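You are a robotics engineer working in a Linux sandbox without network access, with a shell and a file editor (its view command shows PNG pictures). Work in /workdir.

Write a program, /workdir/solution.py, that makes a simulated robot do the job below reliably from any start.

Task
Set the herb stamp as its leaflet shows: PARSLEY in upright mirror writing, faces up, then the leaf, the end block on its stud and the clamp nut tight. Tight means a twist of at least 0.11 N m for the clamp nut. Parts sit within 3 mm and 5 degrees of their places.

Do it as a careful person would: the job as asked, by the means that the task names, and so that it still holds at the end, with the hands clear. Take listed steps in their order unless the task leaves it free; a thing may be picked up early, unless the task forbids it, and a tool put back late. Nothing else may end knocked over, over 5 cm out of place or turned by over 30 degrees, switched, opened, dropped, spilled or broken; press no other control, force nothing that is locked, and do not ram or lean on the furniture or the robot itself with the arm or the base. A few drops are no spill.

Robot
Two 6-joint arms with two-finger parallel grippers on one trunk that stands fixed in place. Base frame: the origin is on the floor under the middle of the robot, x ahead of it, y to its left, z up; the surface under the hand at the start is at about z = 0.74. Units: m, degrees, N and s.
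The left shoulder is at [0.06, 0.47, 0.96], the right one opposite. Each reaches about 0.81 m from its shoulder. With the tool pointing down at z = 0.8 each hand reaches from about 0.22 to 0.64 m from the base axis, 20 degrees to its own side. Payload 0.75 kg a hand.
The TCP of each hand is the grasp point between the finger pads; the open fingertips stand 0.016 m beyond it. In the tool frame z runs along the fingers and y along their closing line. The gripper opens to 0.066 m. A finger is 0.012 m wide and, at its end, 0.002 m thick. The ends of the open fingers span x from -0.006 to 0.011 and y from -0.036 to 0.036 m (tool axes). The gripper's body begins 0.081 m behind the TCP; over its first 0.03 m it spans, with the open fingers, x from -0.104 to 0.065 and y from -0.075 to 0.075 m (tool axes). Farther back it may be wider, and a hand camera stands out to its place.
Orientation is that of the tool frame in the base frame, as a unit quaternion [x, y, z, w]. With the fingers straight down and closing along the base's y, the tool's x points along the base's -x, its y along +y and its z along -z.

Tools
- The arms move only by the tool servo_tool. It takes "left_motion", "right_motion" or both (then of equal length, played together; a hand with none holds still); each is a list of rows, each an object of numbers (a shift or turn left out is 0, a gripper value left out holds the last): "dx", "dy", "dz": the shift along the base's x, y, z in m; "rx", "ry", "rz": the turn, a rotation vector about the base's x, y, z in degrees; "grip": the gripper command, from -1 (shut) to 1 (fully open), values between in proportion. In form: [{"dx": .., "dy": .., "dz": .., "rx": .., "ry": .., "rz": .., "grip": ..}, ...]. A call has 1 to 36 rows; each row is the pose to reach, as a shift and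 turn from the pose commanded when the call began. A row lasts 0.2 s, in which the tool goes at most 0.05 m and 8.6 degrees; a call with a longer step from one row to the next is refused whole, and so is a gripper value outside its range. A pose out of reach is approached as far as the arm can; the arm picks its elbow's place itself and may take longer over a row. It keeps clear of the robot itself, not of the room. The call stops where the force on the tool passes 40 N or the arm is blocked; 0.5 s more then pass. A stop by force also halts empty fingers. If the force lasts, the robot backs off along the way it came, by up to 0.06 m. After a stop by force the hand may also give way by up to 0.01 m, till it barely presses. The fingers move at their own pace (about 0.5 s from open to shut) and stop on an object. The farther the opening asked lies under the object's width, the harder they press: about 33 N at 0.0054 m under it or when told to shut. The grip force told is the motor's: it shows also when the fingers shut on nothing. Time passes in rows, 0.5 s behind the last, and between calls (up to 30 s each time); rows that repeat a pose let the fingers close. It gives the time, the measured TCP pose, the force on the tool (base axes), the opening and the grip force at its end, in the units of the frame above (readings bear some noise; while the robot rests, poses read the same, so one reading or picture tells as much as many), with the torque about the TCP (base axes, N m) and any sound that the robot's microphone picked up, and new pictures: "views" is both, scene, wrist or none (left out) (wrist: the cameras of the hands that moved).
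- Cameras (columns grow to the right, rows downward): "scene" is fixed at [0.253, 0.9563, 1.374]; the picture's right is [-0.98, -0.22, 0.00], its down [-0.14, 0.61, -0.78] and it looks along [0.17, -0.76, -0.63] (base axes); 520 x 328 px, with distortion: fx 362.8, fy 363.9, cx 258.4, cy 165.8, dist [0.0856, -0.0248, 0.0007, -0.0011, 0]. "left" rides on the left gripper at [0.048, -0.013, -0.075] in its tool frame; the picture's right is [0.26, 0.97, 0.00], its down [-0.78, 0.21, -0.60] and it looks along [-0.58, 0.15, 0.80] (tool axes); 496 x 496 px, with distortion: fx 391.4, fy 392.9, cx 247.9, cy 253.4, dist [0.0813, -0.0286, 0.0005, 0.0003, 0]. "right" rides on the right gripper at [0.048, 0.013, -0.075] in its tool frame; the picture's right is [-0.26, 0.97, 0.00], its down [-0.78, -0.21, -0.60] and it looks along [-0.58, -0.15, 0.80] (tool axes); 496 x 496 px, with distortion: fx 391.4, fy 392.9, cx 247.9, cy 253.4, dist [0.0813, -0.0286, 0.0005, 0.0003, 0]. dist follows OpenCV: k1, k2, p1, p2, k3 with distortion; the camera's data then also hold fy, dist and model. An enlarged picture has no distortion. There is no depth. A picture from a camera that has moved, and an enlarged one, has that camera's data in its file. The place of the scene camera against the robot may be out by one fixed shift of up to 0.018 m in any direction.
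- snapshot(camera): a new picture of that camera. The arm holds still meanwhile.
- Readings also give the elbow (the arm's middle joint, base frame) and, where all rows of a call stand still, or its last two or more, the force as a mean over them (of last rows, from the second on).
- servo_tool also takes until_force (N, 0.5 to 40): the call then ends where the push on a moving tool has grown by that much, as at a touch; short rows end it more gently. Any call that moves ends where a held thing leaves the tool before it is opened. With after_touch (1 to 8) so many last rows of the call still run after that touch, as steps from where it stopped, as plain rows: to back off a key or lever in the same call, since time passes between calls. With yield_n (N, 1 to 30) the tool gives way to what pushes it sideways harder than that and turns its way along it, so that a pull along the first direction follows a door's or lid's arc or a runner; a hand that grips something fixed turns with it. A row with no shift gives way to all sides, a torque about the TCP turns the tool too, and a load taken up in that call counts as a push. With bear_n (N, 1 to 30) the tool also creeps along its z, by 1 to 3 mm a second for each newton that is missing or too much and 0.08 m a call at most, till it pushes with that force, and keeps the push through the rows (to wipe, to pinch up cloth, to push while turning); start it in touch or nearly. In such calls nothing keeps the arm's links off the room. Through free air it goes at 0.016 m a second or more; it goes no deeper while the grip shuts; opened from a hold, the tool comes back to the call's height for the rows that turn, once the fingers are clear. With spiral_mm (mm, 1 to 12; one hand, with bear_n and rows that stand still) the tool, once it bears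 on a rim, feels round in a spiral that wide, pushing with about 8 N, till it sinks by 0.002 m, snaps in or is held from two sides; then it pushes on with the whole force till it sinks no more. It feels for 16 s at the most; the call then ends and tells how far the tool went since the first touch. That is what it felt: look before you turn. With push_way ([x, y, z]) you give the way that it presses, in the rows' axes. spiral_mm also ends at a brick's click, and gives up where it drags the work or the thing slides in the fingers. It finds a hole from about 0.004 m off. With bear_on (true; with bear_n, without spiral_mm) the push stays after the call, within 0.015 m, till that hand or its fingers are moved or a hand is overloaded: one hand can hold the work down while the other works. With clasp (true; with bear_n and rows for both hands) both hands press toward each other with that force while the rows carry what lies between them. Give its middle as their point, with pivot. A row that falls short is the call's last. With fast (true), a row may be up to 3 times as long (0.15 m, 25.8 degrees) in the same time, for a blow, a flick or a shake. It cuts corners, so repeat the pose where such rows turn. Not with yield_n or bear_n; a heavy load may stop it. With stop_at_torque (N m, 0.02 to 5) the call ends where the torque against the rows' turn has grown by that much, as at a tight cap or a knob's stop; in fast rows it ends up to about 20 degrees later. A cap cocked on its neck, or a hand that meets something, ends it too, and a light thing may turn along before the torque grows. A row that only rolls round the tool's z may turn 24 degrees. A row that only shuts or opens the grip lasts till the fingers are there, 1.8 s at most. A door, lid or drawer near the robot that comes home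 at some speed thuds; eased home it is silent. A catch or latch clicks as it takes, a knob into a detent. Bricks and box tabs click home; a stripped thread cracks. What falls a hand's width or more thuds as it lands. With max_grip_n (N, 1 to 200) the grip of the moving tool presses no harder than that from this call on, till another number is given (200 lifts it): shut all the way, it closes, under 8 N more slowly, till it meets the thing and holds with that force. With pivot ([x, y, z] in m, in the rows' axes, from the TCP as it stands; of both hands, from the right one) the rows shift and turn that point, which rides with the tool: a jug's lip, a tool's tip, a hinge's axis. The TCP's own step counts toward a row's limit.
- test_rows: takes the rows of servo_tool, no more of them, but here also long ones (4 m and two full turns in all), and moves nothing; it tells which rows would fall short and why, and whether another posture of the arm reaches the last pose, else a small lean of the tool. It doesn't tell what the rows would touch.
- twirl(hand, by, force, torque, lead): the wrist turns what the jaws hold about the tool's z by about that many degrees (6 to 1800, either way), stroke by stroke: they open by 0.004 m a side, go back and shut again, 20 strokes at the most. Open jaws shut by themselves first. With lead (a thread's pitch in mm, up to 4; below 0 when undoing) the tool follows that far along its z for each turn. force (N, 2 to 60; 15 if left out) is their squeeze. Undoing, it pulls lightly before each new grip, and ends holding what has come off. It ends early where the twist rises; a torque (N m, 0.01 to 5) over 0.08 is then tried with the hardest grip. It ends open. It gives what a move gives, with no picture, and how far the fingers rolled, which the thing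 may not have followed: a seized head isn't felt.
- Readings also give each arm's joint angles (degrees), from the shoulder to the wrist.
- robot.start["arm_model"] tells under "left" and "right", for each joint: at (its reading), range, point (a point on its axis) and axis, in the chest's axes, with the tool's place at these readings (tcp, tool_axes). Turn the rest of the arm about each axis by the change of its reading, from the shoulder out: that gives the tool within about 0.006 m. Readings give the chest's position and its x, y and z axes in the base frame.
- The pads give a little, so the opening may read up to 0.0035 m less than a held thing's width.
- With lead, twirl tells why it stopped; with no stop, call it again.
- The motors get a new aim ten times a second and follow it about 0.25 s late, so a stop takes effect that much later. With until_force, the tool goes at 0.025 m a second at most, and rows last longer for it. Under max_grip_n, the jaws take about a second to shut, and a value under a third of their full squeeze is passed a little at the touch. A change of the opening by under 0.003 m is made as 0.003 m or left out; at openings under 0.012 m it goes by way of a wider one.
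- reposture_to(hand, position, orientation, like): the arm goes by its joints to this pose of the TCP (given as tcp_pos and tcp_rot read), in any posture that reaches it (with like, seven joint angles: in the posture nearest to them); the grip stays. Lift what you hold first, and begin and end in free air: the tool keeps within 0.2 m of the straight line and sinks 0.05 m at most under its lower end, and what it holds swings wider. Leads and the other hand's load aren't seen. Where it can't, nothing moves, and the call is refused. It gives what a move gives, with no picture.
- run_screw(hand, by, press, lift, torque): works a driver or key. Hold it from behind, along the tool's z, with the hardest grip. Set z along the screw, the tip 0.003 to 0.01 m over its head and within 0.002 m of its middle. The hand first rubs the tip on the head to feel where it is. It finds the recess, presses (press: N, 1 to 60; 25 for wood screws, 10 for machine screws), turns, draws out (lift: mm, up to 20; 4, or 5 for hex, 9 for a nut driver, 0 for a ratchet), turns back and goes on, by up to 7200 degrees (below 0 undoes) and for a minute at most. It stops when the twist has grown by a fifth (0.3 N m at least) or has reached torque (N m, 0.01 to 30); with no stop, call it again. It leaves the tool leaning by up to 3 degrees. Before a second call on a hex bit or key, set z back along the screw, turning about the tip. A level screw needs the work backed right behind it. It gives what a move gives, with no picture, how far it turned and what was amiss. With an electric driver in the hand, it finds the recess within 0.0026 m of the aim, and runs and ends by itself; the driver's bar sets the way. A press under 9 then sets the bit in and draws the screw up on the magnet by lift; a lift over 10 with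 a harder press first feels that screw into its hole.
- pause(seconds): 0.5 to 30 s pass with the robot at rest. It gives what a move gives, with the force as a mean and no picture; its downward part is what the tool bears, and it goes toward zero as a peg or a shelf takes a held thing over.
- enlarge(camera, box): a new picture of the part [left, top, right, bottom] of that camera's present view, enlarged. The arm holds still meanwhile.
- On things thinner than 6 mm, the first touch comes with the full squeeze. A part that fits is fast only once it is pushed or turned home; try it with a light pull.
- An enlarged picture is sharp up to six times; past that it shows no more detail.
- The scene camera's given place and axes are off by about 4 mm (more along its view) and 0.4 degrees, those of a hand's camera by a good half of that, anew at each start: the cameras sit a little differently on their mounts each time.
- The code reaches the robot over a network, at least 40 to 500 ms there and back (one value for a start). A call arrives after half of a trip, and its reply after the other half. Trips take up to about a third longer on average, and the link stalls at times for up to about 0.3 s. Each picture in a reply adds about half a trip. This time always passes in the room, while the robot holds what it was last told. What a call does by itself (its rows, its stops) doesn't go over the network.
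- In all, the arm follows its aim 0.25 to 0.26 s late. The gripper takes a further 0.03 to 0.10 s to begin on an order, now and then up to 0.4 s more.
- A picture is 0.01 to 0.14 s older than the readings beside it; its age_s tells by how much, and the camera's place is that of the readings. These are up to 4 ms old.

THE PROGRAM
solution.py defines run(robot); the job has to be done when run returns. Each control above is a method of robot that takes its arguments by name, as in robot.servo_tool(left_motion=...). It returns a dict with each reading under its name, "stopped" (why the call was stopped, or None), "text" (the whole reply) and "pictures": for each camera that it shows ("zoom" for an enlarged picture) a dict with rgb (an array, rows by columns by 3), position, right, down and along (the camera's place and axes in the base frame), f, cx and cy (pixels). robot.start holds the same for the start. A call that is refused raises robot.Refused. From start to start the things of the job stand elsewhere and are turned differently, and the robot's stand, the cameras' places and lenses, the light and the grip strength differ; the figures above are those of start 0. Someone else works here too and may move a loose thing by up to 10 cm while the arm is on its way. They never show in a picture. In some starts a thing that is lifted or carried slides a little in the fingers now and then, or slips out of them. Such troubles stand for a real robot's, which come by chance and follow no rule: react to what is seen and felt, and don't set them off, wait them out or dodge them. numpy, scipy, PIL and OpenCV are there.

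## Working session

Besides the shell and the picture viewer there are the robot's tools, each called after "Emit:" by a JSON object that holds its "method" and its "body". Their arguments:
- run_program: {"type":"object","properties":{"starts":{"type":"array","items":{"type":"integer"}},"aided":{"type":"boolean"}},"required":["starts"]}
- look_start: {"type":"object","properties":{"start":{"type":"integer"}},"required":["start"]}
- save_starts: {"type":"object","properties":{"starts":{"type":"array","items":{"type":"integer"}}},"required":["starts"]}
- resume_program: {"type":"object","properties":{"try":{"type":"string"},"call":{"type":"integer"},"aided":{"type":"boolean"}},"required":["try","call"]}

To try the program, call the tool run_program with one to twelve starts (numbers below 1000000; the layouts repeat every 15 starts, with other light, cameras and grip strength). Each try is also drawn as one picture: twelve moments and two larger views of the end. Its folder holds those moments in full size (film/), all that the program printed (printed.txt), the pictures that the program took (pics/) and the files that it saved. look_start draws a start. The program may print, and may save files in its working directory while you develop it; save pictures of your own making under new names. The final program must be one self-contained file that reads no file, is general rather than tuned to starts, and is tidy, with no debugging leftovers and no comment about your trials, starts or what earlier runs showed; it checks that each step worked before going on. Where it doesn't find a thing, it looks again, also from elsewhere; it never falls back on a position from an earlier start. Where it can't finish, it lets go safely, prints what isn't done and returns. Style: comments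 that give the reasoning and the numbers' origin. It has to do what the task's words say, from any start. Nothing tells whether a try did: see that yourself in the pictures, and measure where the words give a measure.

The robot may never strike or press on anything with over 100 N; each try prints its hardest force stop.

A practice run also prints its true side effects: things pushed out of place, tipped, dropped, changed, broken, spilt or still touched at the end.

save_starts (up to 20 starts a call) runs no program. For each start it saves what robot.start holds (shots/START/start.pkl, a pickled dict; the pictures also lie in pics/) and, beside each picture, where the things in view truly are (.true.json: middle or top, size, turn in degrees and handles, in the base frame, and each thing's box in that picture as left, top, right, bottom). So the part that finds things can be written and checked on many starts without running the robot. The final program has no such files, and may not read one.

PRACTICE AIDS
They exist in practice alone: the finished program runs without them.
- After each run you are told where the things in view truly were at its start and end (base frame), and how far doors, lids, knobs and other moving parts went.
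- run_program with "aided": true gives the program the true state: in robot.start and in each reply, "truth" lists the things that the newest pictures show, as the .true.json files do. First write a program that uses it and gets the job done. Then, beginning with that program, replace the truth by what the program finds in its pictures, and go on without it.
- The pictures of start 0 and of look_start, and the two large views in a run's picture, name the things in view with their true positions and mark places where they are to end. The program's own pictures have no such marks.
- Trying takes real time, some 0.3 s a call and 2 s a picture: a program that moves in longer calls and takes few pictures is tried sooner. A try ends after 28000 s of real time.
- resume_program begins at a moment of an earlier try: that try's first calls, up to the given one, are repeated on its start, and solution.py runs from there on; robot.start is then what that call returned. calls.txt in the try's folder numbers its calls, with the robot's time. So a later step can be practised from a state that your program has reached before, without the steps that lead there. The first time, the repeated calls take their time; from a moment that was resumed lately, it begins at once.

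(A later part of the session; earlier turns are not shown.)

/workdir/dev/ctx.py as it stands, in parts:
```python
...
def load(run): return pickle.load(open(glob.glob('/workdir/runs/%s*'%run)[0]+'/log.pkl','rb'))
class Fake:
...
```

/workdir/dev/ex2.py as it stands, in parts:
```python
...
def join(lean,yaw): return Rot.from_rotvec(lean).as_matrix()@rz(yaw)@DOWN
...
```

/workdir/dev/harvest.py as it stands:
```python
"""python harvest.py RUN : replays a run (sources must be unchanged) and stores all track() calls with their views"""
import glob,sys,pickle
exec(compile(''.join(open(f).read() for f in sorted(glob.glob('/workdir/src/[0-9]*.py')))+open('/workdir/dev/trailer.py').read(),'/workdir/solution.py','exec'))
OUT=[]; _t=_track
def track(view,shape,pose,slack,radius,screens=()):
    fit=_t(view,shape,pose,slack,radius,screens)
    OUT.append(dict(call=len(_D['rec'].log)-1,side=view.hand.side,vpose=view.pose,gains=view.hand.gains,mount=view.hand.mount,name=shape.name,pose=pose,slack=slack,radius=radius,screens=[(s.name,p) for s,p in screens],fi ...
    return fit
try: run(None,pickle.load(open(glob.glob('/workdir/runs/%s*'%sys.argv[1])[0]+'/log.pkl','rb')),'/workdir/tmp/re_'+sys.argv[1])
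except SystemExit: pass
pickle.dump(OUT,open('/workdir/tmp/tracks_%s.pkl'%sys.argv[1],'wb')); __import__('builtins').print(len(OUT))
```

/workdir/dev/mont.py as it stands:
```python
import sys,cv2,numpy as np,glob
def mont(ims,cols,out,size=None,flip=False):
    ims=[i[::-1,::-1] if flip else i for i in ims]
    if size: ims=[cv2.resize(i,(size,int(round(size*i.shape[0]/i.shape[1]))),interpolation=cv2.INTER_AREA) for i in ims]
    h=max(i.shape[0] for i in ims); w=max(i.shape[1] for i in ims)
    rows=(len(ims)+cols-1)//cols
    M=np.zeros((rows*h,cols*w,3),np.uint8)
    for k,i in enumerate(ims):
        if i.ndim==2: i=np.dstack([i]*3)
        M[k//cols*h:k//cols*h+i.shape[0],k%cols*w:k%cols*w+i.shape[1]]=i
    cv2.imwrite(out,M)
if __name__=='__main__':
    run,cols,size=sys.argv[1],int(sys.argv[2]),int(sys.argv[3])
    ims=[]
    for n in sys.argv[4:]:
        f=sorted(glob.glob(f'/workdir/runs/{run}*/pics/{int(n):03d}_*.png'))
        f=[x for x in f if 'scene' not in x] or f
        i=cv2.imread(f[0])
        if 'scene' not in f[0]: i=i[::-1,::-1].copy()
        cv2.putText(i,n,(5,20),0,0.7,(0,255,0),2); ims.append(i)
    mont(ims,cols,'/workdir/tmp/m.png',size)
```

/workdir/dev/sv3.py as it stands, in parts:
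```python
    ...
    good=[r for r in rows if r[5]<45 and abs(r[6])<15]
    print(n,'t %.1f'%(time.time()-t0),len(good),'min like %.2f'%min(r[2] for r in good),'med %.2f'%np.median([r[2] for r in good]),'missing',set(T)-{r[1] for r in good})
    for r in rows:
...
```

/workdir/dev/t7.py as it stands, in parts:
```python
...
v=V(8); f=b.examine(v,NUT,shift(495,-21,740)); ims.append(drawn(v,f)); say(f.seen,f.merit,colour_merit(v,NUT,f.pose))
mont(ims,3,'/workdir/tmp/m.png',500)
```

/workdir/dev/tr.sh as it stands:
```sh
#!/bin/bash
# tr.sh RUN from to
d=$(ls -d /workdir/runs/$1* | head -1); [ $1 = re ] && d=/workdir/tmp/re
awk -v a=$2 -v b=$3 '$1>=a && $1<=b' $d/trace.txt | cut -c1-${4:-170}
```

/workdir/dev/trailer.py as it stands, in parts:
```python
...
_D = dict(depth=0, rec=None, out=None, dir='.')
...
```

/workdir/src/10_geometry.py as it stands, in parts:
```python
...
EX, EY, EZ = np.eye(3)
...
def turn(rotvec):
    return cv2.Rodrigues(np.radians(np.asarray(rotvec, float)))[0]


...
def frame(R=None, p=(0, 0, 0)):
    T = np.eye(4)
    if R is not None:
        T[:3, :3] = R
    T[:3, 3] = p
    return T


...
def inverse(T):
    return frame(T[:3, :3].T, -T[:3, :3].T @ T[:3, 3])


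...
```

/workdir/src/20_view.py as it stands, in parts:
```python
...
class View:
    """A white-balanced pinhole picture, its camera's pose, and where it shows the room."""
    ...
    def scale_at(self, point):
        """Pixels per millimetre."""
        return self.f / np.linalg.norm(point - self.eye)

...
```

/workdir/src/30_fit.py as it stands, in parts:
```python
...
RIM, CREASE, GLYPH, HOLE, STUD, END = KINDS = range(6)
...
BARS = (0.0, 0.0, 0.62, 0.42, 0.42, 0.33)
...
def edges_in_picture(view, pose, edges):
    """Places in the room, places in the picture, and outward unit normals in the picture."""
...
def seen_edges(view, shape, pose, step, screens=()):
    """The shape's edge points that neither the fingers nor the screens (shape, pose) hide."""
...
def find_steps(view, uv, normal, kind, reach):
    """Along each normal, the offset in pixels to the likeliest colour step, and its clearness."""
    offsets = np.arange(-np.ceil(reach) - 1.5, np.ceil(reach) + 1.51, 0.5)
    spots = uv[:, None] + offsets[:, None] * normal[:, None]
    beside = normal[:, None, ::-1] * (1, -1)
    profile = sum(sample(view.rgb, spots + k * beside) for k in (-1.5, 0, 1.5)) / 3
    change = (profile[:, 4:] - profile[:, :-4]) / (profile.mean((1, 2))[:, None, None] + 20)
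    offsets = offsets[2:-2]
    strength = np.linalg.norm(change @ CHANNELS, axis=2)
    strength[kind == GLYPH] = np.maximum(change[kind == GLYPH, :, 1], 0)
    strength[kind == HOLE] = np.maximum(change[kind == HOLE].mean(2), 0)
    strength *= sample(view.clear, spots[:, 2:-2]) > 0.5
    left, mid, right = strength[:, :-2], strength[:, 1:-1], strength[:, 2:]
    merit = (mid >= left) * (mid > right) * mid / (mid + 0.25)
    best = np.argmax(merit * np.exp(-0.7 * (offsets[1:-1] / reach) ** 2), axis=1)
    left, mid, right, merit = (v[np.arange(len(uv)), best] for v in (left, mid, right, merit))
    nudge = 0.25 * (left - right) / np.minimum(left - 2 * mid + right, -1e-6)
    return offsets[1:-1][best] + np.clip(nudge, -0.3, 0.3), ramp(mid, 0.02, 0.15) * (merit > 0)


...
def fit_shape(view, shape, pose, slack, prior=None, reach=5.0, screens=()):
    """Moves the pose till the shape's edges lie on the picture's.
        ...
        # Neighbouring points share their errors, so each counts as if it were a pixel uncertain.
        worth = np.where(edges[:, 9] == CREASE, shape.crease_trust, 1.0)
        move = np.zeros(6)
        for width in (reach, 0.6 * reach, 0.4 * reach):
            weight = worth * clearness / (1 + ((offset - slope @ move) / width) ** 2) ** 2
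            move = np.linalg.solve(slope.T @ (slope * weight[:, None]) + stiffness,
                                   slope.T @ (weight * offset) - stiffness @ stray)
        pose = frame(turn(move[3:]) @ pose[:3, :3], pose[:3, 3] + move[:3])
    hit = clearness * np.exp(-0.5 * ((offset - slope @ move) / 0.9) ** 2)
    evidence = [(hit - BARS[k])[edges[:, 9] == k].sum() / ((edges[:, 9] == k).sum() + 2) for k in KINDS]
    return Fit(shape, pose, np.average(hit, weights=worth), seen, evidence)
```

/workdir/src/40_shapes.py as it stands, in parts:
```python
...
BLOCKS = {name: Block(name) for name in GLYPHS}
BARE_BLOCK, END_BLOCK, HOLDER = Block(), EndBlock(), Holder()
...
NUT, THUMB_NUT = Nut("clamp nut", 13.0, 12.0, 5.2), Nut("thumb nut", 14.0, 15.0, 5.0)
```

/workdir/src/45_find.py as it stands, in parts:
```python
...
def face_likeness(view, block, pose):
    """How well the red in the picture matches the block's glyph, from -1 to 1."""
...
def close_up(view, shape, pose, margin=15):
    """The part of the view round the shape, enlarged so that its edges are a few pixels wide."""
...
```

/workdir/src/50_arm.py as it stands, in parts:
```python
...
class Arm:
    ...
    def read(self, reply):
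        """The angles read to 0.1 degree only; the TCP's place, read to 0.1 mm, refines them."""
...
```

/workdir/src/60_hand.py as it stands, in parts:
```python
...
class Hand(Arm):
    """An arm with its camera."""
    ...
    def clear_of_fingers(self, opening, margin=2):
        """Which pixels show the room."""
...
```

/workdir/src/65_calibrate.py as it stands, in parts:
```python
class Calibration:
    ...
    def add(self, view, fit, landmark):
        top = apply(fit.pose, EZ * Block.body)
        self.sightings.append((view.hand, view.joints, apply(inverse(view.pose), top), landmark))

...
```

```bash
cd /workdir/dev; cat > hv.py <<'EOF'
from ctx import *
import ctx
SH={**BLOCKS,None:BARE_BLOCK,'holder':HOLDER,'end block':END_BLOCK,'clamp nut':NUT,'thumb nut':THUMB_NUT}
def harvested(run):
    L=load(run); _D.update(out=open(os.devnull,'w'),dir='/workdir/tmp/re'); _D['rec']=type('R',(),dict(log=[0],truth={}))()
    H={s:Hand(Fake(L[0][2]),s) for s in('left','right')}; last=(None,None)
    for t in pickle.load(open('/workdir/tmp/tracks_%s.pkl'%run,'rb')):
        i=t['call']
        while t['side'] not in L[i][2].get('pictures',{}): i-=1
        if last[0]!=i:
            h=H[t['side']]; h.gains,h.mount=t['gains'],t['mount']; r=L[i][2]; h.read(r)
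            rgb=np.clip(cv2.remap(r['pictures'][h.side]['rgb'].astype(np.float32),*h.straighten,cv2.INTER_CUBIC),0,255)
            v=View(rgb*h.gains,h.f,h.centre,t['vpose'],h.clear_of_fingers(h.opening)); last=(i,v)
        t['view'],t['shape'],t['screens']=last[1],SH[t['name']],[(SH[n],p) for n,p in t['screens']]
        yield t
EOF
cat > g1.py <<'EOF'
from hv import *
import collections
R=collections.defaultdict(list); seen=set()
for run in sys.argv[1:]:
  n=0
  for t in harvested(run):
    s=t['shape']
    if not isinstance(s,Block) or s.name is None or (t['call'],s.name) in seen: continue
    seen.add((t['call'],s.name))
    if run=='027_start123' and 340<t['call']<1040: continue
    if t['sup']<0.5: say('low',run,t['call'],s.name,t['by'],round(t['sup'],2)); continue
    v=t['view']; p=close_up(v,s,t['fit']); 
    def ev(b,pose):
        f=fit_shape(p,b,pose,(2,2,1,1,1,2),reach=3.0,screens=t['screens']); return f.support,f.evidence[GLYPH]+BARS[GLYPH],face_likeness(v,b,f.pose)
    good=ev(s,t['fit']); bad=[ev(b,t['fit']@frame(turn(EZ*y))) for b in BLOCKS.values() for y in(0,180) if (b is not s or y) and not(b is s and s.name in('S','leaf'))] if n%3==0 else []
    n+=1; R[t['by'],'good'].append(good); R[t['by'],'bad']+=bad
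for k,v in sorted(R.items()):
    v=np.array(v); q=(0,2,10,50) if k[1]=='good' else (50,90,98,100)
    if len(v): say(k,len(v),' | '.join(n+' '+' '.join('%.2f'%x for x in np.percentile(v[:,j],q)) for j,n in enumerate(('sup','glyph','like'))))
EOF
export OMP_NUM_THREADS=1; python g1.py 027_start123 > /tmp/a.txt 2>&1 & python g1.py 027_start125 > /tmp/b.txt 2>&1; wait; cat /tmp/a.txt /tmp/b.txt
```

```text
Traceback (most recent call last):
  File "/workdir/dev/g1.py", line 6, in <module>
    for t in harvested(run):
             ~~~~~~~~~^^^^^
  File "/workdir/dev/hv.py", line 5, in harvested
    L=load(run); _D.update(out=open(os.devnull,'w'),dir='/workdir/tmp/re'); _D['rec']=type('R',(),dict(log=[0],truth={}))()
                 ^^
NameError: name '_D' is not defined. Did you mean: 'D'?
Traceback (most recent call last):
  File "/workdir/dev/g1.py", line 6, in <module>
    for t in harvested(run):
             ~~~~~~~~~^^^^^
  File "/workdir/dev/hv.py", line 5, in harvested
    L=load(run); _D.update(out=open(os.devnull,'w'),dir='/workdir/tmp/re'); _D['rec']=type('R',(),dict(log=[0],truth={}))()
                 ^^
NameError: name '_D' is not defined. Did you mean: 'D'?
```

```bash
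cd /workdir/dev; sed -i 's/_D/D/g' hv.py; export OMP_NUM_THREADS=1; python g1.py 027_start123 > /tmp/a.txt 2>&1 & python g1.py 027_start125 > /tmp/b.txt 2>&1; wait; cat /tmp/a.txt /tmp/b.txt
```

```text
low 027_start123 171 R follow 0.44
low 027_start123 297 A sits 0.48
low 027_start123 299 A sits 0.42
low 027_start123 1052 L sits 0.43
('<genexpr>', 'bad') 229 sup 0.47 0.73 0.86 0.86 | glyph 0.19 0.58 0.62 0.62 | like 0.23 0.49 0.67 0.82
('<genexpr>', 'good') 29 sup 0.63 0.64 0.66 0.71 | glyph 0.55 0.57 0.60 0.67 | like 0.08 0.28 0.78 0.87
('follow', 'bad') 251 sup 0.61 0.67 0.73 0.75 | glyph 0.21 0.41 0.52 0.68 | like 0.36 0.64 0.81 0.89
('follow', 'good') 32 sup 0.63 0.66 0.70 0.81 | glyph 0.57 0.59 0.63 0.81 | like 0.64 0.71 0.88 0.95
('sits', 'bad') 160 sup 0.46 0.55 0.59 0.63 | glyph 0.35 0.52 0.64 0.69 | like 0.42 0.67 0.76 0.84
('sits', 'good') 22 sup 0.57 0.57 0.60 0.63 | glyph 0.61 0.62 0.65 0.71 | like 0.83 0.83 0.86 0.94
low 027_start125 258 A sits 0.44
('<genexpr>', 'bad') 297 sup 0.50 0.63 0.75 0.85 | glyph 0.19 0.47 0.69 0.84 | like 0.30 0.62 0.75 0.91
('<genexpr>', 'good') 41 sup 0.75 0.75 0.80 0.85 | glyph 0.74 0.75 0.78 0.90 | like 0.85 0.90 0.93 0.95
('follow', 'bad') 318 sup 0.56 0.64 0.69 0.77 | glyph 0.16 0.39 0.65 0.74 | like 0.34 0.61 0.78 0.93
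('follow', 'good') 32 sup 0.74 0.74 0.75 0.81 | glyph 0.80 0.82 0.83 0.91 | like 0.88 0.91 0.94 0.97
('sits', 'bad') 503 sup 0.55 0.68 0.79 0.86 | glyph 0.36 0.58 0.78 0.84 | like 0.41 0.65 0.78 0.94
('sits', 'good') 73 sup 0.53 0.66 0.77 0.89 | glyph 0.52 0.61 0.82 0.90 | like 0.27 0.83 0.88 0.95
```

```bash
cd /workdir/dev; cat > g2.py <<'EOF'
from hv import *
ims=[]
for run,calls in (('027_start123',(304,311,313,297,171,229)),('027_start125',(258,111))):
  done=set()
  for t in harvested(run):
    s=t['shape']
    if t['call']>max(calls): break
    if t['call'] not in calls or not isinstance(s,Block) or t['call'] in done or (t['call'] in(297,258) and s.name!='A'): continue
    done.add(t['call']); p=close_up(t['view'],s,t['fit'],2); e,_=seen_edges(p,s,t['fit'],1.0,t['screens']); pts,uv,nrm=edges_in_picture(p,t['fit'],e)
    off,cl=find_steps(p,uv,nrm,e[:,9],2.0); g=e[:,9]==GLYPH
    say(run,t['call'],s.name,'px/mm %.1f/%.1f'%(t['view'].scale_at(t['fit'][:3,3]),p.scale_at(t['fit'][:3,3])),'glyph off %.2f sd %.2f clear %.2f'%(off[g].mean(),off[g].std(),cl[g].mean()),'rest off %.2f sd %.2f clear %.2f'%(off[~g].mean(),off[~g].std(),cl[~g].mean()),'like %.2f'%face_likeness(t['view'],s,t['fit']))
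    z=4; im=cv2.resize(np.clip(p.rgb[...,::-1],0,255).astype(np.uint8),None,fx=z,fy=z,interpolation=cv2.INTER_CUBIC)
    for a,b,c in zip(uv,uv+off[:,None]*nrm,cl):
        cv2.circle(im,tuple(np.round((a+.5)*z-.5).astype(int).tolist()),2,(0,255,0),-1); cv2.circle(im,tuple(np.round((b+.5)*z-.5).astype(int).tolist()),2,(255,255,0) if c>0.5 else (255,0,0),-1)
    ims.append(im[::-1,::-1].copy())
mont(ims,4,'/workdir/tmp/m.png',440)
EOF
python g2.py
```

```text
027_start123 171 R px/mm 2.4/3.6 glyph off nan sd nan clear nan rest off -0.12 sd 1.04 clear 0.55 like 0.05
027_start123 229 R px/mm 3.3/4.0 glyph off -0.53 sd 1.09 clear 0.63 rest off -0.30 sd 0.83 clear 0.79 like 0.89
027_start123 297 A px/mm 1.6/2.4 glyph off -0.46 sd 1.24 clear 0.78 rest off 0.25 sd 1.11 clear 0.51 like 0.80
027_start123 304 L px/mm 2.3/3.4 glyph off -0.39 sd 0.44 clear 1.00 rest off 0.27 sd 1.01 clear 0.84 like 0.97
027_start123 311 L px/mm 3.3/4.0 glyph off -0.49 sd 1.11 clear 0.69 rest off -0.36 sd 0.85 clear 0.87 like 0.89
027_start123 313 L px/mm 3.4/4.0 glyph off -0.60 sd 1.05 clear 0.63 rest off -0.19 sd 0.96 clear 0.84 like 0.91
027_start125 111 P px/mm 3.4/4.0 glyph off 0.02 sd 0.33 clear 0.99 rest off -0.24 sd 1.33 clear 0.72 like 0.95
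027_start125 258 A px/mm 2.0/3.0 glyph off -0.58 sd 1.19 clear 0.22 rest off 0.13 sd 0.97 clear 0.77 like 0.32/workdir/dev/g2.py:11: RuntimeWarning: Mean of empty slice.
  say(run,t['call'],s.name,'px/mm %.1f/%.1f'%(t['view'].scale_at(t['fit'][:3,3]),p.scale_at(t['fit'][:3,3])),'glyph off %.2f sd %.2f clear %.2f'%(off[g].mean(),off[g].std(),cl[g].mean()),'rest off %.2f sd %.2f clear %.2f'%(off[~g].mean(),off[~g].std(),cl[~g].mean()),'like %.2f'%face_likeness(t['view'],s,t['fit']))
numpy/_core/_methods.py:144: RuntimeWarning: invalid value encountered in scalar divide
  ret = ret.dtype.type(ret / rcount)
numpy/_core/_methods.py:222: RuntimeWarning: Degrees of freedom <= 0 for slice
  ret = _var(a, axis=axis, dtype=dtype, out=out, ddof=ddof,
numpy/_core/_methods.py:180: RuntimeWarning: invalid value encountered in divide
  arrmean = um.true_divide(arrmean, div, out=arrmean,
numpy/_core/_methods.py:214: RuntimeWarning: invalid value encountered in scalar divide
  ret = ret.dtype.type(ret / rcount)
numpy/_core/_methods.py:144: RuntimeWarning: invalid value encountered in divide
  ret = ret.dtype.type(ret / rcount)
```

View /workdir/tmp/m.png

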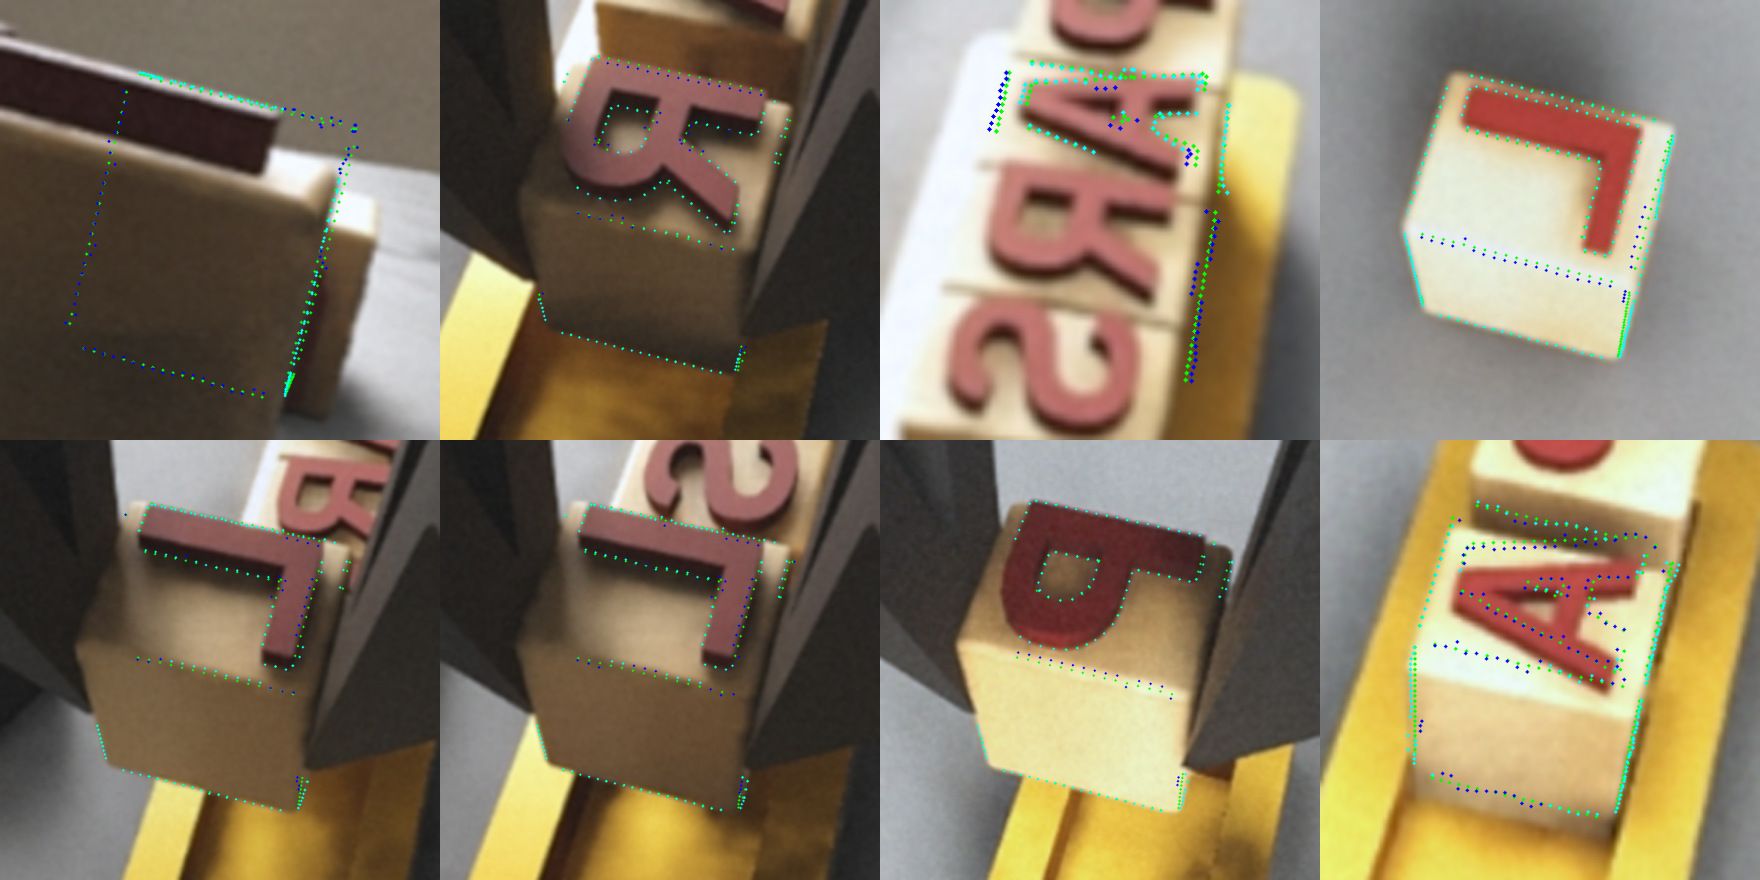

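```bash
cd /workdir/dev; bash tr.sh 027_start123 158 216 150 | grep -v "look_over"| head -70; cat mont.py | head -30
```

```text
 158   track holder sup 0.86 seen 0.80 d [0.6 -1.0 1.6|-0.1 -0.3 0.0] -> [346.5 30.1 740.9|-0.1 -0.3 39.1]
 158   seen holder [346.5  30.1 748.9] y39.1 true [345  27 758] y38 t0
 158   track P sup 0.62 seen 0.41 d [-0.3 0.2 -0.1|-0.0 0.1 0.4] -> [411.7 83.4 748.9|-0.0 0.1 39.5]
 158   sits P True
 158   track A sup 0.63 seen 0.99 d [-0.3 -0.1 -0.1|0.1 -0.1 1.1] -> [398.7 72.5 748.8|0.1 -0.1 40.2]
 158   sits A True
 158 ferry R
 158  take R grasp(left w22 lean40 skew0 along0 cost76)
 160    move l [671.0 327.2 811.6|y27.7 l40.0] off [ 0.7 -0.2  0.1] F [ 1.7 -0.4 -0.8] w39.8
 161    track R sup 0.67 seen 1.00 d [3.0 0.1 1.1|0.7 0.3 -0.5] -> [705.0 344.9 740.4|0.7 0.3 -152.8]
 161    seen R [704.9 345.  755.3] y-152.8 true [706 337 755] y-153 t0
 162    move l [699.5 342.3 770.6|y27.2 l40.0] off [-1.3  0.1 -0.3] F [-2.   0.2  0.1] w39.8
 163    track R sup 0.71 seen 1.00 d [0.2 -0.4 0.5|0.7 0.2 0.0] -> [704.5 345.3 740.8|0.7 0.2 -152.7]
 163    seen R [704.4 345.4 755.7] y-152.7 true [706 337 755] y-153 t0
 164    grip 0 w20.9 f33 [698.6 342.6 770.9|y27.2 l39.9]
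 164  put_down left [440.0 388.0 740.0|-0.0 0.0 -140.0]
 165    move l [435.1 383.9 822.0|y40.0 l40.0] off [ 2.4 -2.3  4. ] F [ 0.7  0.8 -0.3] w20.9
 166    track R sup 0.65 seen 0.67 d [-1.9 -0.1 -4.4|1.0 -4.6 -0.4] -> [444.2 386.7 791.6|1.8 -4.4 -140.5]
 166    track R sup 0.42 seen 0.71 d [2.7 -0.0 -3.1|0.2 1.5 0.2] -> [445.7 387.9 793.2|1.0 16.7 -139.6]
 166    track R sup 0.55 seen 0.66 d [-5.5 -0.0 -4.5|0.2 2.5 -0.2] -> [441.5 384.4 791.0|1.0 -12.3 -140.5]
 166    track R sup 0.32 seen 0.77 d [6.9 -0.1 -4.3|-0.4 -3.6 0.2] -> [448.2 390.0 792.0|0.6 26.6 -139.4]
 166    track R sup 0.64 seen 0.57 d [3.4 0.6 -0.1|0.2 11.6 0.3] -> [432.3 376.0 800.4|0.8 -18.2 -140.0]
 166    track R sup 0.20 seen 0.80 d [9.1 -0.2 -5.2|-0.6 -2.0 0.4] -> [454.0 395.1 793.9|1.1 48.1 -138.6]
 166    track R sup 0.78 seen 0.64 d [-15.8 0.0 2.1|0.2 22.6 0.1] -> [438.8 382.0 792.9|1.0 -27.2 -140.4]
 166    track R sup 0.21 seen 0.79 d [-13.1 0.0 -0.4|0.0 11.9 0.4] -> [461.9 401.8 823.2|8.2 82.0 -131.8]
 166    track R sup 0.55 seen 0.60 d [-2.4 0.6 -0.0|0.2 -2.4 -0.2] -> [427.5 372.1 808.0|3.4 -72.1 -143.2]
 166    hold [-20.4 -0.0 -26.1|-0.0 -67.4 -179.8] w20.9 at [438.8 382.0 792.9|1.0 -27.2 -140.4] true [446 380 809] y-141 t1
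 167    move l [427.6 377.5 768.4|y39.8 l67.4] off [ 3.3 -1.4  6.1] F [-3.   1.5  8.4] w20.9
 168    move l [427.6 377.5 768.4|y39.8 l67.4] off [ 2.8 -1.5  5.6] F [-1.9  2.3 13.3] w20.9
 168   let_go left
 169     grip 40.00 w39.6 f0 [431.6 378.5 775.6|y41.7 l68.2]
 170     move l [392.6 345.5 796.0|y41.7 l68.2] off [-1.7 -0.1 -6.6] F [-0.2 -1.1 -0.6] w39.8
 171    track R sup 0.44 seen 1.00 d [-1.1 -3.5 -10.8|0.6 -3.6 0.4] -> [441.7 389.8 734.5|0.6 -3.6 -139.3]
 171 PRINT Trouble: the R is not where it was
 171 recover
 172   grip 53.80 w53.8 f0 [390.9 345.5 789.7|y40.5 l67.2]
 173   move l [352.1 312.9 811.0|y40.5 l67.2] off [-0.3 -1.3 -1.7] F [ 1.1 -1.2  0. ] w53.8
 173  seek R
 173   PRINT Looking for the R
 176     move l [345.5 419.6 955.0|y-10.0 l20.0] off [-2.6  0.7 -3.9] F [ 0.9  0.  -0.2] w65.8
 178     move l [296.3 428.3 955.0|y-35.0 l20.0] off [ 0.1 -0.6  2. ] F [-1.9 -0.4  1. ] w65.8
 179  found R [425.9 312.6 748.9|90.0 0.0 -25.2] true [438 372 748] y41 t90
 179 ferry R
 179  take R grasp(left w17 lean-35 skew0 along0 cost52)
 181    move l [403.5 265.0 800.6|y-115.2 l35.0] off [-0.4  1.7 -4.8] F [ 0.7  0.8 -1.2] w34.8
 182    track None sup 0.83 seen 1.00 d [-2.6 1.2 -1.5|-0.1 -0.1 0.3] -> [424.2 315.0 750.1|89.9 -0.3 -25.2]
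 182    seen R [417.8 301.6 750.1] y-25.2 true [438 372 748] y41 t90
 183    move l [415.2 296.0 756.8|y-115.2 l35.0] off [ 0.1 -0.5  0.2] F [-0.4  0.   0.3] w34.8
 184    track None sup 0.93 seen 1.00 d [0.3 -0.1 0.3|0.4 0.2 3.7] -> [424.3 314.6 750.0|90.4 -3.7 -25.1]
 184    seen R [418.  301.1 749.9] y-25.0 true [438 372 748] y41 t90
 185    grip 0 w15.8 f33 [415.3 295.5 757.2|y-115.1 l34.9]
 185  put_down left [424.0 260.0 740.0|-0.0 0.0 -30.0]
 187    move l [427.6 266.3 813.1|y-120.0 l55.0] off [-0.7  1.1 -1.9] F [ 1.1 -0.2 -1.4] w15.8
 188    track None sup 0.82 seen 0.67 d [0.2 1.7 -0.0|2.6 0.5 0.4] -> [424.3 262.7 790.1|3.0 0.8 -30.0]
 188    hold [-14.1 0.2 -16.6|57.6 -0.1 90.7] w15.8 at [424.3 262.7 790.1|3.0 0.8 -30.0] true [438 372 748] y41 t90
 189    move l [427.0 265.8 760.3|y-120.7 l57.6] off [0.8 0.2 0.9] F [0.7 0.1 0.7] w15.8
 189   let_go left
 190     grip 35.00 w34.8 f0 [427.7 266.0 761.3|y-120.6 l57.5]
 191     move l [450.9 306.1 790.9|y-120.6 l57.5] off [-0.4 -0.   0.3] F [ 0.3 -0.3  0.3] w34.8
 191  seek R
 191   PRINT Looking for the R
 194     move l [254.9 132.3 955.0|y-35.0 l10.0] off [-2.   2.2 -1.1] F [ 0.   0.6 -0.4] w65.8
 196     move l [282.1 283.6 955.0|y-15.0 l20.0] off [ 0.6 -0.  -0.3] F [ 1.3 -0.9 -0.9] w65.8
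 197  found R [449.5 388.0 746.4|41.9 -90.0 0.0] true [438 372 748] y41 t90
 197 ferry R
 197  take R grasp(left w22 lean-35 skew0 along0 cost67)
 199    move l [410.4 352.9 799.1|y-138.1 l35.0] off [ 2.9 -2.6  1.4] F [ 1.8 -0.6 -0.5] w39.8
 200    track None sup 0.76 seen 1.00 d [1.7 1.2 2.3|0.4 0.8 0.7] -> [447.0 387.4 748.0|-40.9 -88.9 83.2]
 200    seen R [436.  377.4 748.3] y83.2 true [438 372 748] y41 t90
 201    move l [431.4 373.2 755.9|y-137.6 l35.0] off [-1.1  0.1 -0.2] F [ 0.5 -0.9 -0.5] w39.8
import sys,cv2,numpy as np,glob
def mont(ims,cols,out,size=None,flip=False):
    ims=[i[::-1,::-1] if flip else i for i in ims]
    if size: ims=[cv2.resize(i,(size,int(round(size*i.shape[0]/i.shape[1]))),interpolation=cv2.INTER_AREA) for i in ims]
    h=max(i.shape[0] for i in ims); w=max(i.shape[1] for i in ims)
    rows=(len(ims)+cols-1)//cols
    M=np.zeros((rows*h,cols*w,3),np.uint8)
    for k,i in enumerate(ims):
        if i.ndim==2: i=np.dstack([i]*3)
        M[k//cols*h:k//cols*h+i.shape[0],k%cols*w:k%cols*w+i.shape[1]]=i
    cv2.imwrite(out,M)
if __name__=='__main__':
    run,cols,size=sys.argv[1],int(sys.argv[2]),int(sys.argv[3])
    ims=[]
    for n in sys.argv[4:]:
        f=sorted(glob.glob(f'/workdir/runs/{run}*/pics/{int(n):03d}_*.png'))
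        f=[x for x in f if 'scene' not in x] or f
        i=cv2.imread(f[0])
        if 'scene' not in f[0]: i=i[::-1,::-1].copy()
        cv2.putText(i,n,(5,20),0,0.7,(0,255,0),2); ims.append(i)
    mont(ims,cols,'/workdir/tmp/m.png',size)
```

```bash
cd /workdir/dev; python - <<'EOF'
from hv import *
for run in ('027_start123','027_start125'):
  last=None
  for t in pickle.load(open('/workdir/tmp/tracks_%s.pkl'%run,'rb')):
    if t['by']!='<genexpr>' or t['call']==last: continue
    last=t['call']; d=inverse(t['pose'])@t['fit']
    if np.linalg.norm(d[:3,3])>1.6 or t['sup']<0.62: say(run,t['call'],t['name'],'%.2f'%t['sup'],fmt(d))
EOF
bash tr.sh 027_start123 842 880 150 | grep -v look_over | cut -c1-140; grep -h "held thing" ../runs/027_start123/calls.txt | head -3
```

```text
027_start123 134 A 0.69 [1.4 -0.8 -0.5|0.5 -6.6 1.6]
027_start123 166 R 0.65 [-1.9 -0.1 -4.4|1.0 -4.6 -0.4]
027_start123 188 None 0.82 [0.2 1.7 -0.0|2.6 0.5 0.4]
027_start123 224 R 0.76 [0.6 -0.1 -2.2|-0.1 1.3 -0.0]
027_start123 273 S 0.76 [0.1 2.0 0.2|-0.5 0.3 -0.2]
027_start123 337 L 0.88 [-0.5 0.1 -2.5|0.2 2.0 0.0]
027_start123 400 L 0.60 [0.0 0.2 -0.2|0.3 0.3 0.1]
027_start123 419 L 0.71 [-0.6 -0.1 -5.1|-0.2 2.7 0.2]
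027_start123 440 L 0.69 [-1.9 0.0 -2.4|-0.0 1.8 0.1]
027_start123 551 L 0.57 [-0.1 0.0 0.2|0.1 0.0 0.0]
027_start123 576 L 0.87 [-0.5 -0.0 -1.9|-0.2 1.2 0.2]
027_start123 598 L 0.87 [-0.3 -0.0 -2.1|-0.2 1.3 0.1]
027_start123 616 L 0.60 [-0.2 -0.1 0.5|-0.1 -0.2 0.2]
027_start123 823 L 0.69 [-1.0 -0.0 -2.0|-0.2 1.2 0.2]
027_start123 826 L 0.88 [-1.2 0.1 -2.0|0.0 1.6 0.1]
027_start123 845 L 0.88 [-0.3 0.1 -2.6|-0.0 3.1 0.2]
027_start123 914 L 0.88 [-0.3 0.3 -3.2|0.4 1.6 0.3]
027_start123 932 L 0.60 [-0.1 -0.0 0.3|-0.0 -0.2 0.1]
027_start123 1001 L 0.87 [-0.2 0.1 -4.1|-0.3 2.1 0.4]
027_start123 1078 L 0.75 [-1.2 0.1 1.5|0.2 3.0 -1.4]
027_start125 338 None 0.81 [1.1 -0.3 4.3|1.4 -1.1 -0.5]
027_start125 403 E 0.86 [-0.4 0.4 1.5|1.8 -0.5 -0.4]
027_start125 405 E 0.87 [-0.2 -0.4 -1.8|-1.7 0.7 0.1]
 842     track L sup 0.65 seen 0.56 d [0.6 0.2 0.4|0.0 0.8 1.4] -> [350.7 40.6 791.2|6.3 0.5 41.1]
 842     track L sup 0.68 seen 0.59 d [-4.1 0.0 1.3|0.4 15.0 1.5] -> [350.7 40.3 791.8|6.3 -0.2 41.0]
 842     track L sup 0.35 seen 0.61 d [2.6 0.2 2.4|-0.7 2.1 0.9] -> [349.2 39.1 792.8|6.2 16.8 42.4]
 842     track L sup 0.48 seen 0.75 d [7.6 0.4 -5.1|-0.4 -8.6 0.7] -> [364.2 51.7 793.1|7.2 -38.5 35.5]
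 842     track L sup 0.41 seen 0.66 d [5.7 0.5 2.2|-0.7 3.6 0.8] -> [347.8 38.4 791.9|7.3 33.1 44.6]
 842     track L sup 0.34 seen 0.77 d [7.7 0.2 -7.8|-0.1 -0.9 0.6] -> [369.6 55.1 798.7|9.2 -50.7 32.8]
 842     track L sup 0.27 seen 0.77 d [-8.4 6.1 -1.0|-1.1 0.8 0.4] -> [331.7 30.9 803.0|9.3 50.2 47.9]
 842     track L sup 0.32 seen 0.75 d [6.4 0.1 -10.4|0.7 -2.3 0.4] -> [373.1 56.9 805.8|19.7 -71.5 21.7]
 842     track L sup 0.54 seen 0.67 d [-0.5 0.5 5.0|-0.8 -3.0 -0.3] -> [341.1 31.1 804.0|14.3 66.1 53.3]
 842 PRINT Trouble: the L can't be made out in the fingers
 842 recover
 842  put_down left [360.0 324.0 740.0|-0.0 -0.0 -140.0]
 844    move l [360.2 324.2 820.0|y-140.0 l0.0] off [ 2.6 -0.5  1.6] F [-0.4  0.  -1. ] w20.9
 845    track L sup 0.88 seen 0.57 d [-0.3 0.1 -2.6|-0.0 3.1 0.2] -> [363.0 323.6 791.0|0.2 3.2 -140.0]
 845    hold [0.0 0.1 -30.5|-0.0 3.1 0.2] w20.9 at [363.0 323.6 791.0|0.2 3.2 -140.0] true [363 318 806] y-141 t3
 846    STOP stopped in row 7 (left hand): the held thing left the tool; the commanded pose is now the measured one
 846    move l [361.2 325.1 770.0|y-140.2 l3.1] off [-2.6  1.8  0.6] F [-0.6  0.2  1.3] w0.0
 846 PRINT Trouble: stopped in row 7 (left hand): the held thing left the tool; the commanded pose is now the measured one
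 846 recover
 847   grip 38 w37.9 f0 [358.8 326.5 770.4|y-140.4 l2.8]
 848   move l [361.1 328.0 825.4|y-140.4 l2.8] off [ 3.7 -2.6  6.1] F [-0.7 -0.2 -0.5] w37.9
 848  seek L
 848   PRINT Looking for the L
 849     renewed left [364.4 325.6 831.6|y-140.1 l2.6] 2190.00
 851     move l [246.3 247.8 955.0|y-50.0 l20.0] off [-1.4  0.4  0.1] F [-0.5 -0.4 -0.2] w66.0
 853     move l [296.3 428.3 955.0|y-60.0 l20.0] off [ 0.5 -0.6  1.3] F [-0.7  0.6  0.1] w66.0
 854  found L [373.9 337.7 747.4|-127.8 -90.0 0.0] true [383 345 748] y152 t90
 854 inspect
 856   move l [303.0 -3.6 845.6|y39.4 l0.0] off [ 0.   0.2 -7.1] F [ 1.5 -3.   0.2] w66.0
 857   track holder sup 0.88 seen 0.74 d [0.0 0.2 0.4|0.2 -0.5 -0.0] -> [345.5 31.4 741.0|0.2 -0.5 39.4]
 857   seen holder [345.4  31.3 749. ] y39.4 true [344  28 758] y39 t0
 857   track P sup 0.58 seen 0.40 d [-0.6 -0.0 -0.0|-0.0 0.0 0.4] -> [410.3 84.5 748.9|-0.0 0.0 39.8]
 857   sits P True
 857   track A sup 0.58 seen 0.42 d [-0.9 0.2 -0.0|-0.1 0.1 1.6] -> [396.8 73.8 748.9|-0.1 0.1 41.0]
 857   sits A False
 857   track R sup 0.59 seen 0.55 d [-0.4 0.0 -0.1|0.1 0.1 -0.5] -> [384.1 63.1 748.9|0.1 0.1 38.8]
 857   sits R False
 857   track S sup 0.62 seen 0.98 d [-0.3 -0.2 -0.2|-0.2 -0.1 1.7] -> [371.2 52.3 748.8|-0.2 -0.1 41.1]
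 857   sits S True
 858   move l [268.1 -32.1 846.0|y39.4 l0.0] off [-0.   1.8  0.1] F [-0.7  2.1 -0.2] w66.0
 859   track holder sup 0.84 seen 0.81 d [0.1 -0.2 -0.4|-0.3 -0.2 -0.0] -> [345.6 31.2 740.6|-0.3 -0.2 39.3]
 859   seen holder [345.6  31.2 748.6] y39.3 true [344  28 758] y39 t0
 859   track A sup 0.42 seen 0.51 d [-0.6 -0.3 -0.0|0.1 0.0 -0.8] -> [397.6 73.4 748.6|0.1 0.0 38.5]
 859   sits A False
 859   track R sup 0.54 seen 0.43 d [-0.3 -0.0 -0.1|-0.0 0.0 0.3] -> [384.4 63.0 748.6|-0.0 0.0 39.6]
 859   sits R False
 860   move l [361.1 43.9 845.6|y39.3 l0.0] off [-1.9  0.9 -5.2] F [ 1.9 -3.4 -0.5] w66.0
 861   track holder sup 0.98 seen 0.32 d [-0.3 -0.0 0.4|-0.1 -0.5 0.1] -> [345.4 31.0 741.0|-0.1 -0.5 39.4]
 861   seen holder [345.3  31.  749. ] y39.4 true [344  28 758] y39 t0
 861   track A sup 0.62 seen 0.54 d [0.2 -0.5 0.0|-0.6 -0.1 -0.7] -> [397.9 73.5 749.0|-0.6 -0.1 38.7]
 861   sits A True
 861   track R sup 0.75 seen 0.52 d [0.3 -0.3 -0.1|-0.4 -0.1 -0.5] -> [384.8 63.0 749.0|-0.4 -0.1 38.9]
 861   sits R True
 861 ferry L
 861  take L grasp(left w22 lean-35 skew0 along0 cost52)
 863    move l [406.1 379.3 800.2|y52.2 l35.0] off [ 1.4 -0.   3.9] F [-0.9 -0.7  0.6] w40.1
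 864    track None sup 0.61 seen 1.00 d [-0.5 -1.9 -4.3|0.1 0.3 2.5] -> [369.7 335.5 746.9|-84.1 -87.5 -43.6]
 864    seen L [378.8 347.3 747. ] y-43.8 true [383 345 748] y152 t90
 865    move l [382.6 352.1 754.7|y52.3 l35.0] off [2.3 0.5 0.5] F [0.  0.6 0.9] w40.1
 866    track None sup 0.91 seen 1.00 d [0.4 -0.6 3.3|0.5 -0.7 3.2] -> [371.3 338.4 747.4|-102.4 -86.7 -24.7]
 866    seen L [380.3 350.3 747.3] y-24.4 true [383 345 748] y152 t90
 867    grip 0 w20.9 f32 [385.2 353.0 755.1|y52.1 l34.6]
 867  put_down left [376.0 356.0 740.0|0.0 0.0 -120.0]
 869    move l [372.1 349.3 812.1|y60.0 l55.0] off [-0.5 -0.9 -0.3] F [ 0.7  0.2 -1. ] w20.9
 870    track None sup 0.78 seen 0.59 d [0.2 -0.2 0.1|0.2 -0.7 -0.1] -> [375.2 355.0 791.8|0.2 -0.9 -119.7]
 870    hold [-12.0 0.2 -17.6|0.3 -55.7 179.9] w20.9 at [375.2 355.0 791.8|0.2 -0.9 -119.7] true [377 348 808] y-120 t0
 871    move l [372.4 349.2 759.4|y59.9 l55.7] off [ 0.1 -0.3  0.5] F [-1.2  1.   0.8] w20.9
 871   let_go left
 872     grip 40.00 w39.8 f0 [372.0 348.9 759.7|y60.0 l55.3]
 873     move l [349.5 309.7 791.0|y60.0 l55.3] off [ 0.2  1.  -0.5] F [-0.1  0.6 -0.7] w39.8
 873  seek L
 873   PRINT Looking for the L
 876     move l [243.8 315.7 955.0|y10.0 l20.0] off [-1.2  1.5  1.2] F [-0.5  1.1 -0.5] w65.8
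 878     move l [243.8 315.7 955.0|y-65.0 l20.0] off [-0.7 -0.1 -1.5] F [-0.2 -0.3 -0.7] w65.8
 879  found L [377.7 353.7 738.6|0.0 0.0 -120.2] true [378 348 755] y-120 t0
 879 set_part L grasp(left w22 lean0 skew0 along0 cost0)
 879  take L grasp(left w22 lean0 skew0 along0 cost0)
```

```bash
cd /workdir/dev
cat > g3.py <<'EOF'
from hv import *
import collections,ctx,inspect
src=open('/workdir/src/30_fit.py').read()
data=[]
for run in sys.argv[1:]:
  seen=set()
  for t in harvested(run):
    s=t['shape']
    if not isinstance(s,Block) or s.name is None or (t['call'],s.name) in seen: continue
    seen.add((t['call'],s.name))
    if run=='027_start123' and (340<t['call']<850 or t['call'] in(171,1052)) or t['call']==258 and s.name=='A': continue
    t['patch']=close_up(t['view'],s,t['fit']); data.append(t)
for w,tol in(('(0,1,0)','0.9'),('(-.35,1,-.35)','0.9'),('(-.5,1,-.5)','0.9'),('(-.5,1,-.2)','0.9'),('(-.35,1,-.35)','1.2'),('(-.45,1.2,-.45)','1.2')):
    exec(src.replace('change[kind == GLYPH, :, 1]','change[kind == GLYPH] @ np.array(%s)'%w).replace('/ 0.9) ** 2','/ %s) ** 2'%tol),ctx.__dict__)
    G,B=[],[]
    for n,t in enumerate(data):
        s=t['shape']
        def ev(b,pose):
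            f=ctx.fit_shape(t['patch'],b,pose,(2,2,1,1,1,2),reach=3.0,screens=t['screens']); return f.support,f.evidence[GLYPH]+BARS[GLYPH],np.linalg.norm((f.pose-t['fit'])[:3,3])
        G.append(ev(s,t['fit']))
        if n%5==0: B.append(np.max([ev(b,t['fit']@frame(turn(EZ*y))) for b in BLOCKS.values() for y in(0,180) if b is not s or (y and s.name not in('S','leaf'))],0))
    G,B=np.array(G),np.array(B); P=lambda v,q:' '.join('%.2f'%x for x in np.percentile(v,q))
    say(w,tol,'good sup',P(G[:,0],(0,5,50)),'glyph',P(G[:,1],(0,5,50)),'moved',P(G[:,2],(50,95)),'| best wrong glyph',P(B[:,1],(50,90,100)))
EOF
export OMP_NUM_THREADS=1; python g3.py 027_start123 > /tmp/a.txt 2>&1 & python g3.py 027_start125 > /tmp/b.txt 2>&1; wait; cat /tmp/a.txt /tmp/b.txt
```

```text
(0,1,0) 0.9 good sup 0.40 0.58 0.71 glyph 0.46 0.57 0.73 moved 0.07 1.08 | best wrong glyph 0.55 0.70 0.78
(-.35,1,-.35) 0.9 good sup 0.32 0.51 0.66 glyph 0.29 0.46 0.64 moved 0.12 1.05 | best wrong glyph 0.52 0.63 0.81
(-.5,1,-.5) 0.9 good sup 0.21 0.30 0.52 glyph 0.06 0.22 0.32 moved 0.32 0.81 | best wrong glyph 0.30 0.50 0.52
(-.5,1,-.2) 0.9 good sup 0.31 0.54 0.67 glyph 0.27 0.46 0.68 moved 0.13 1.05 | best wrong glyph 0.54 0.65 0.82
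(-.35,1,-.35) 1.2 good sup 0.33 0.54 0.70 glyph 0.31 0.49 0.67 moved 0.12 1.05 | best wrong glyph 0.57 0.69 0.86
(-.45,1.2,-.45) 1.2 good sup 0.33 0.59 0.72 glyph 0.29 0.53 0.73 moved 0.13 1.09 | best wrong glyph 0.58 0.72 0.87
(0,1,0) 0.9 good sup 0.53 0.75 0.85 glyph 0.52 0.77 0.90 moved 0.15 1.30 | best wrong glyph 0.69 0.81 0.82
(-.35,1,-.35) 0.9 good sup 0.47 0.76 0.85 glyph 0.36 0.80 0.89 moved 0.17 1.32 | best wrong glyph 0.69 0.81 0.83
(-.5,1,-.5) 0.9 good sup 0.41 0.60 0.70 glyph 0.23 0.49 0.61 moved 0.31 1.11 | best wrong glyph 0.47 0.62 0.65
(-.5,1,-.2) 0.9 good sup 0.46 0.77 0.85 glyph 0.34 0.81 0.90 moved 0.18 1.30 | best wrong glyph 0.69 0.81 0.84
(-.35,1,-.35) 1.2 good sup 0.51 0.80 0.88 glyph 0.40 0.83 0.92 moved 0.17 1.32 | best wrong glyph 0.75 0.84 0.86
(-.45,1.2,-.45) 1.2 good sup 0.51 0.81 0.89 glyph 0.41 0.85 0.93 moved 0.19 1.33 | best wrong glyph 0.76 0.85 0.87
```

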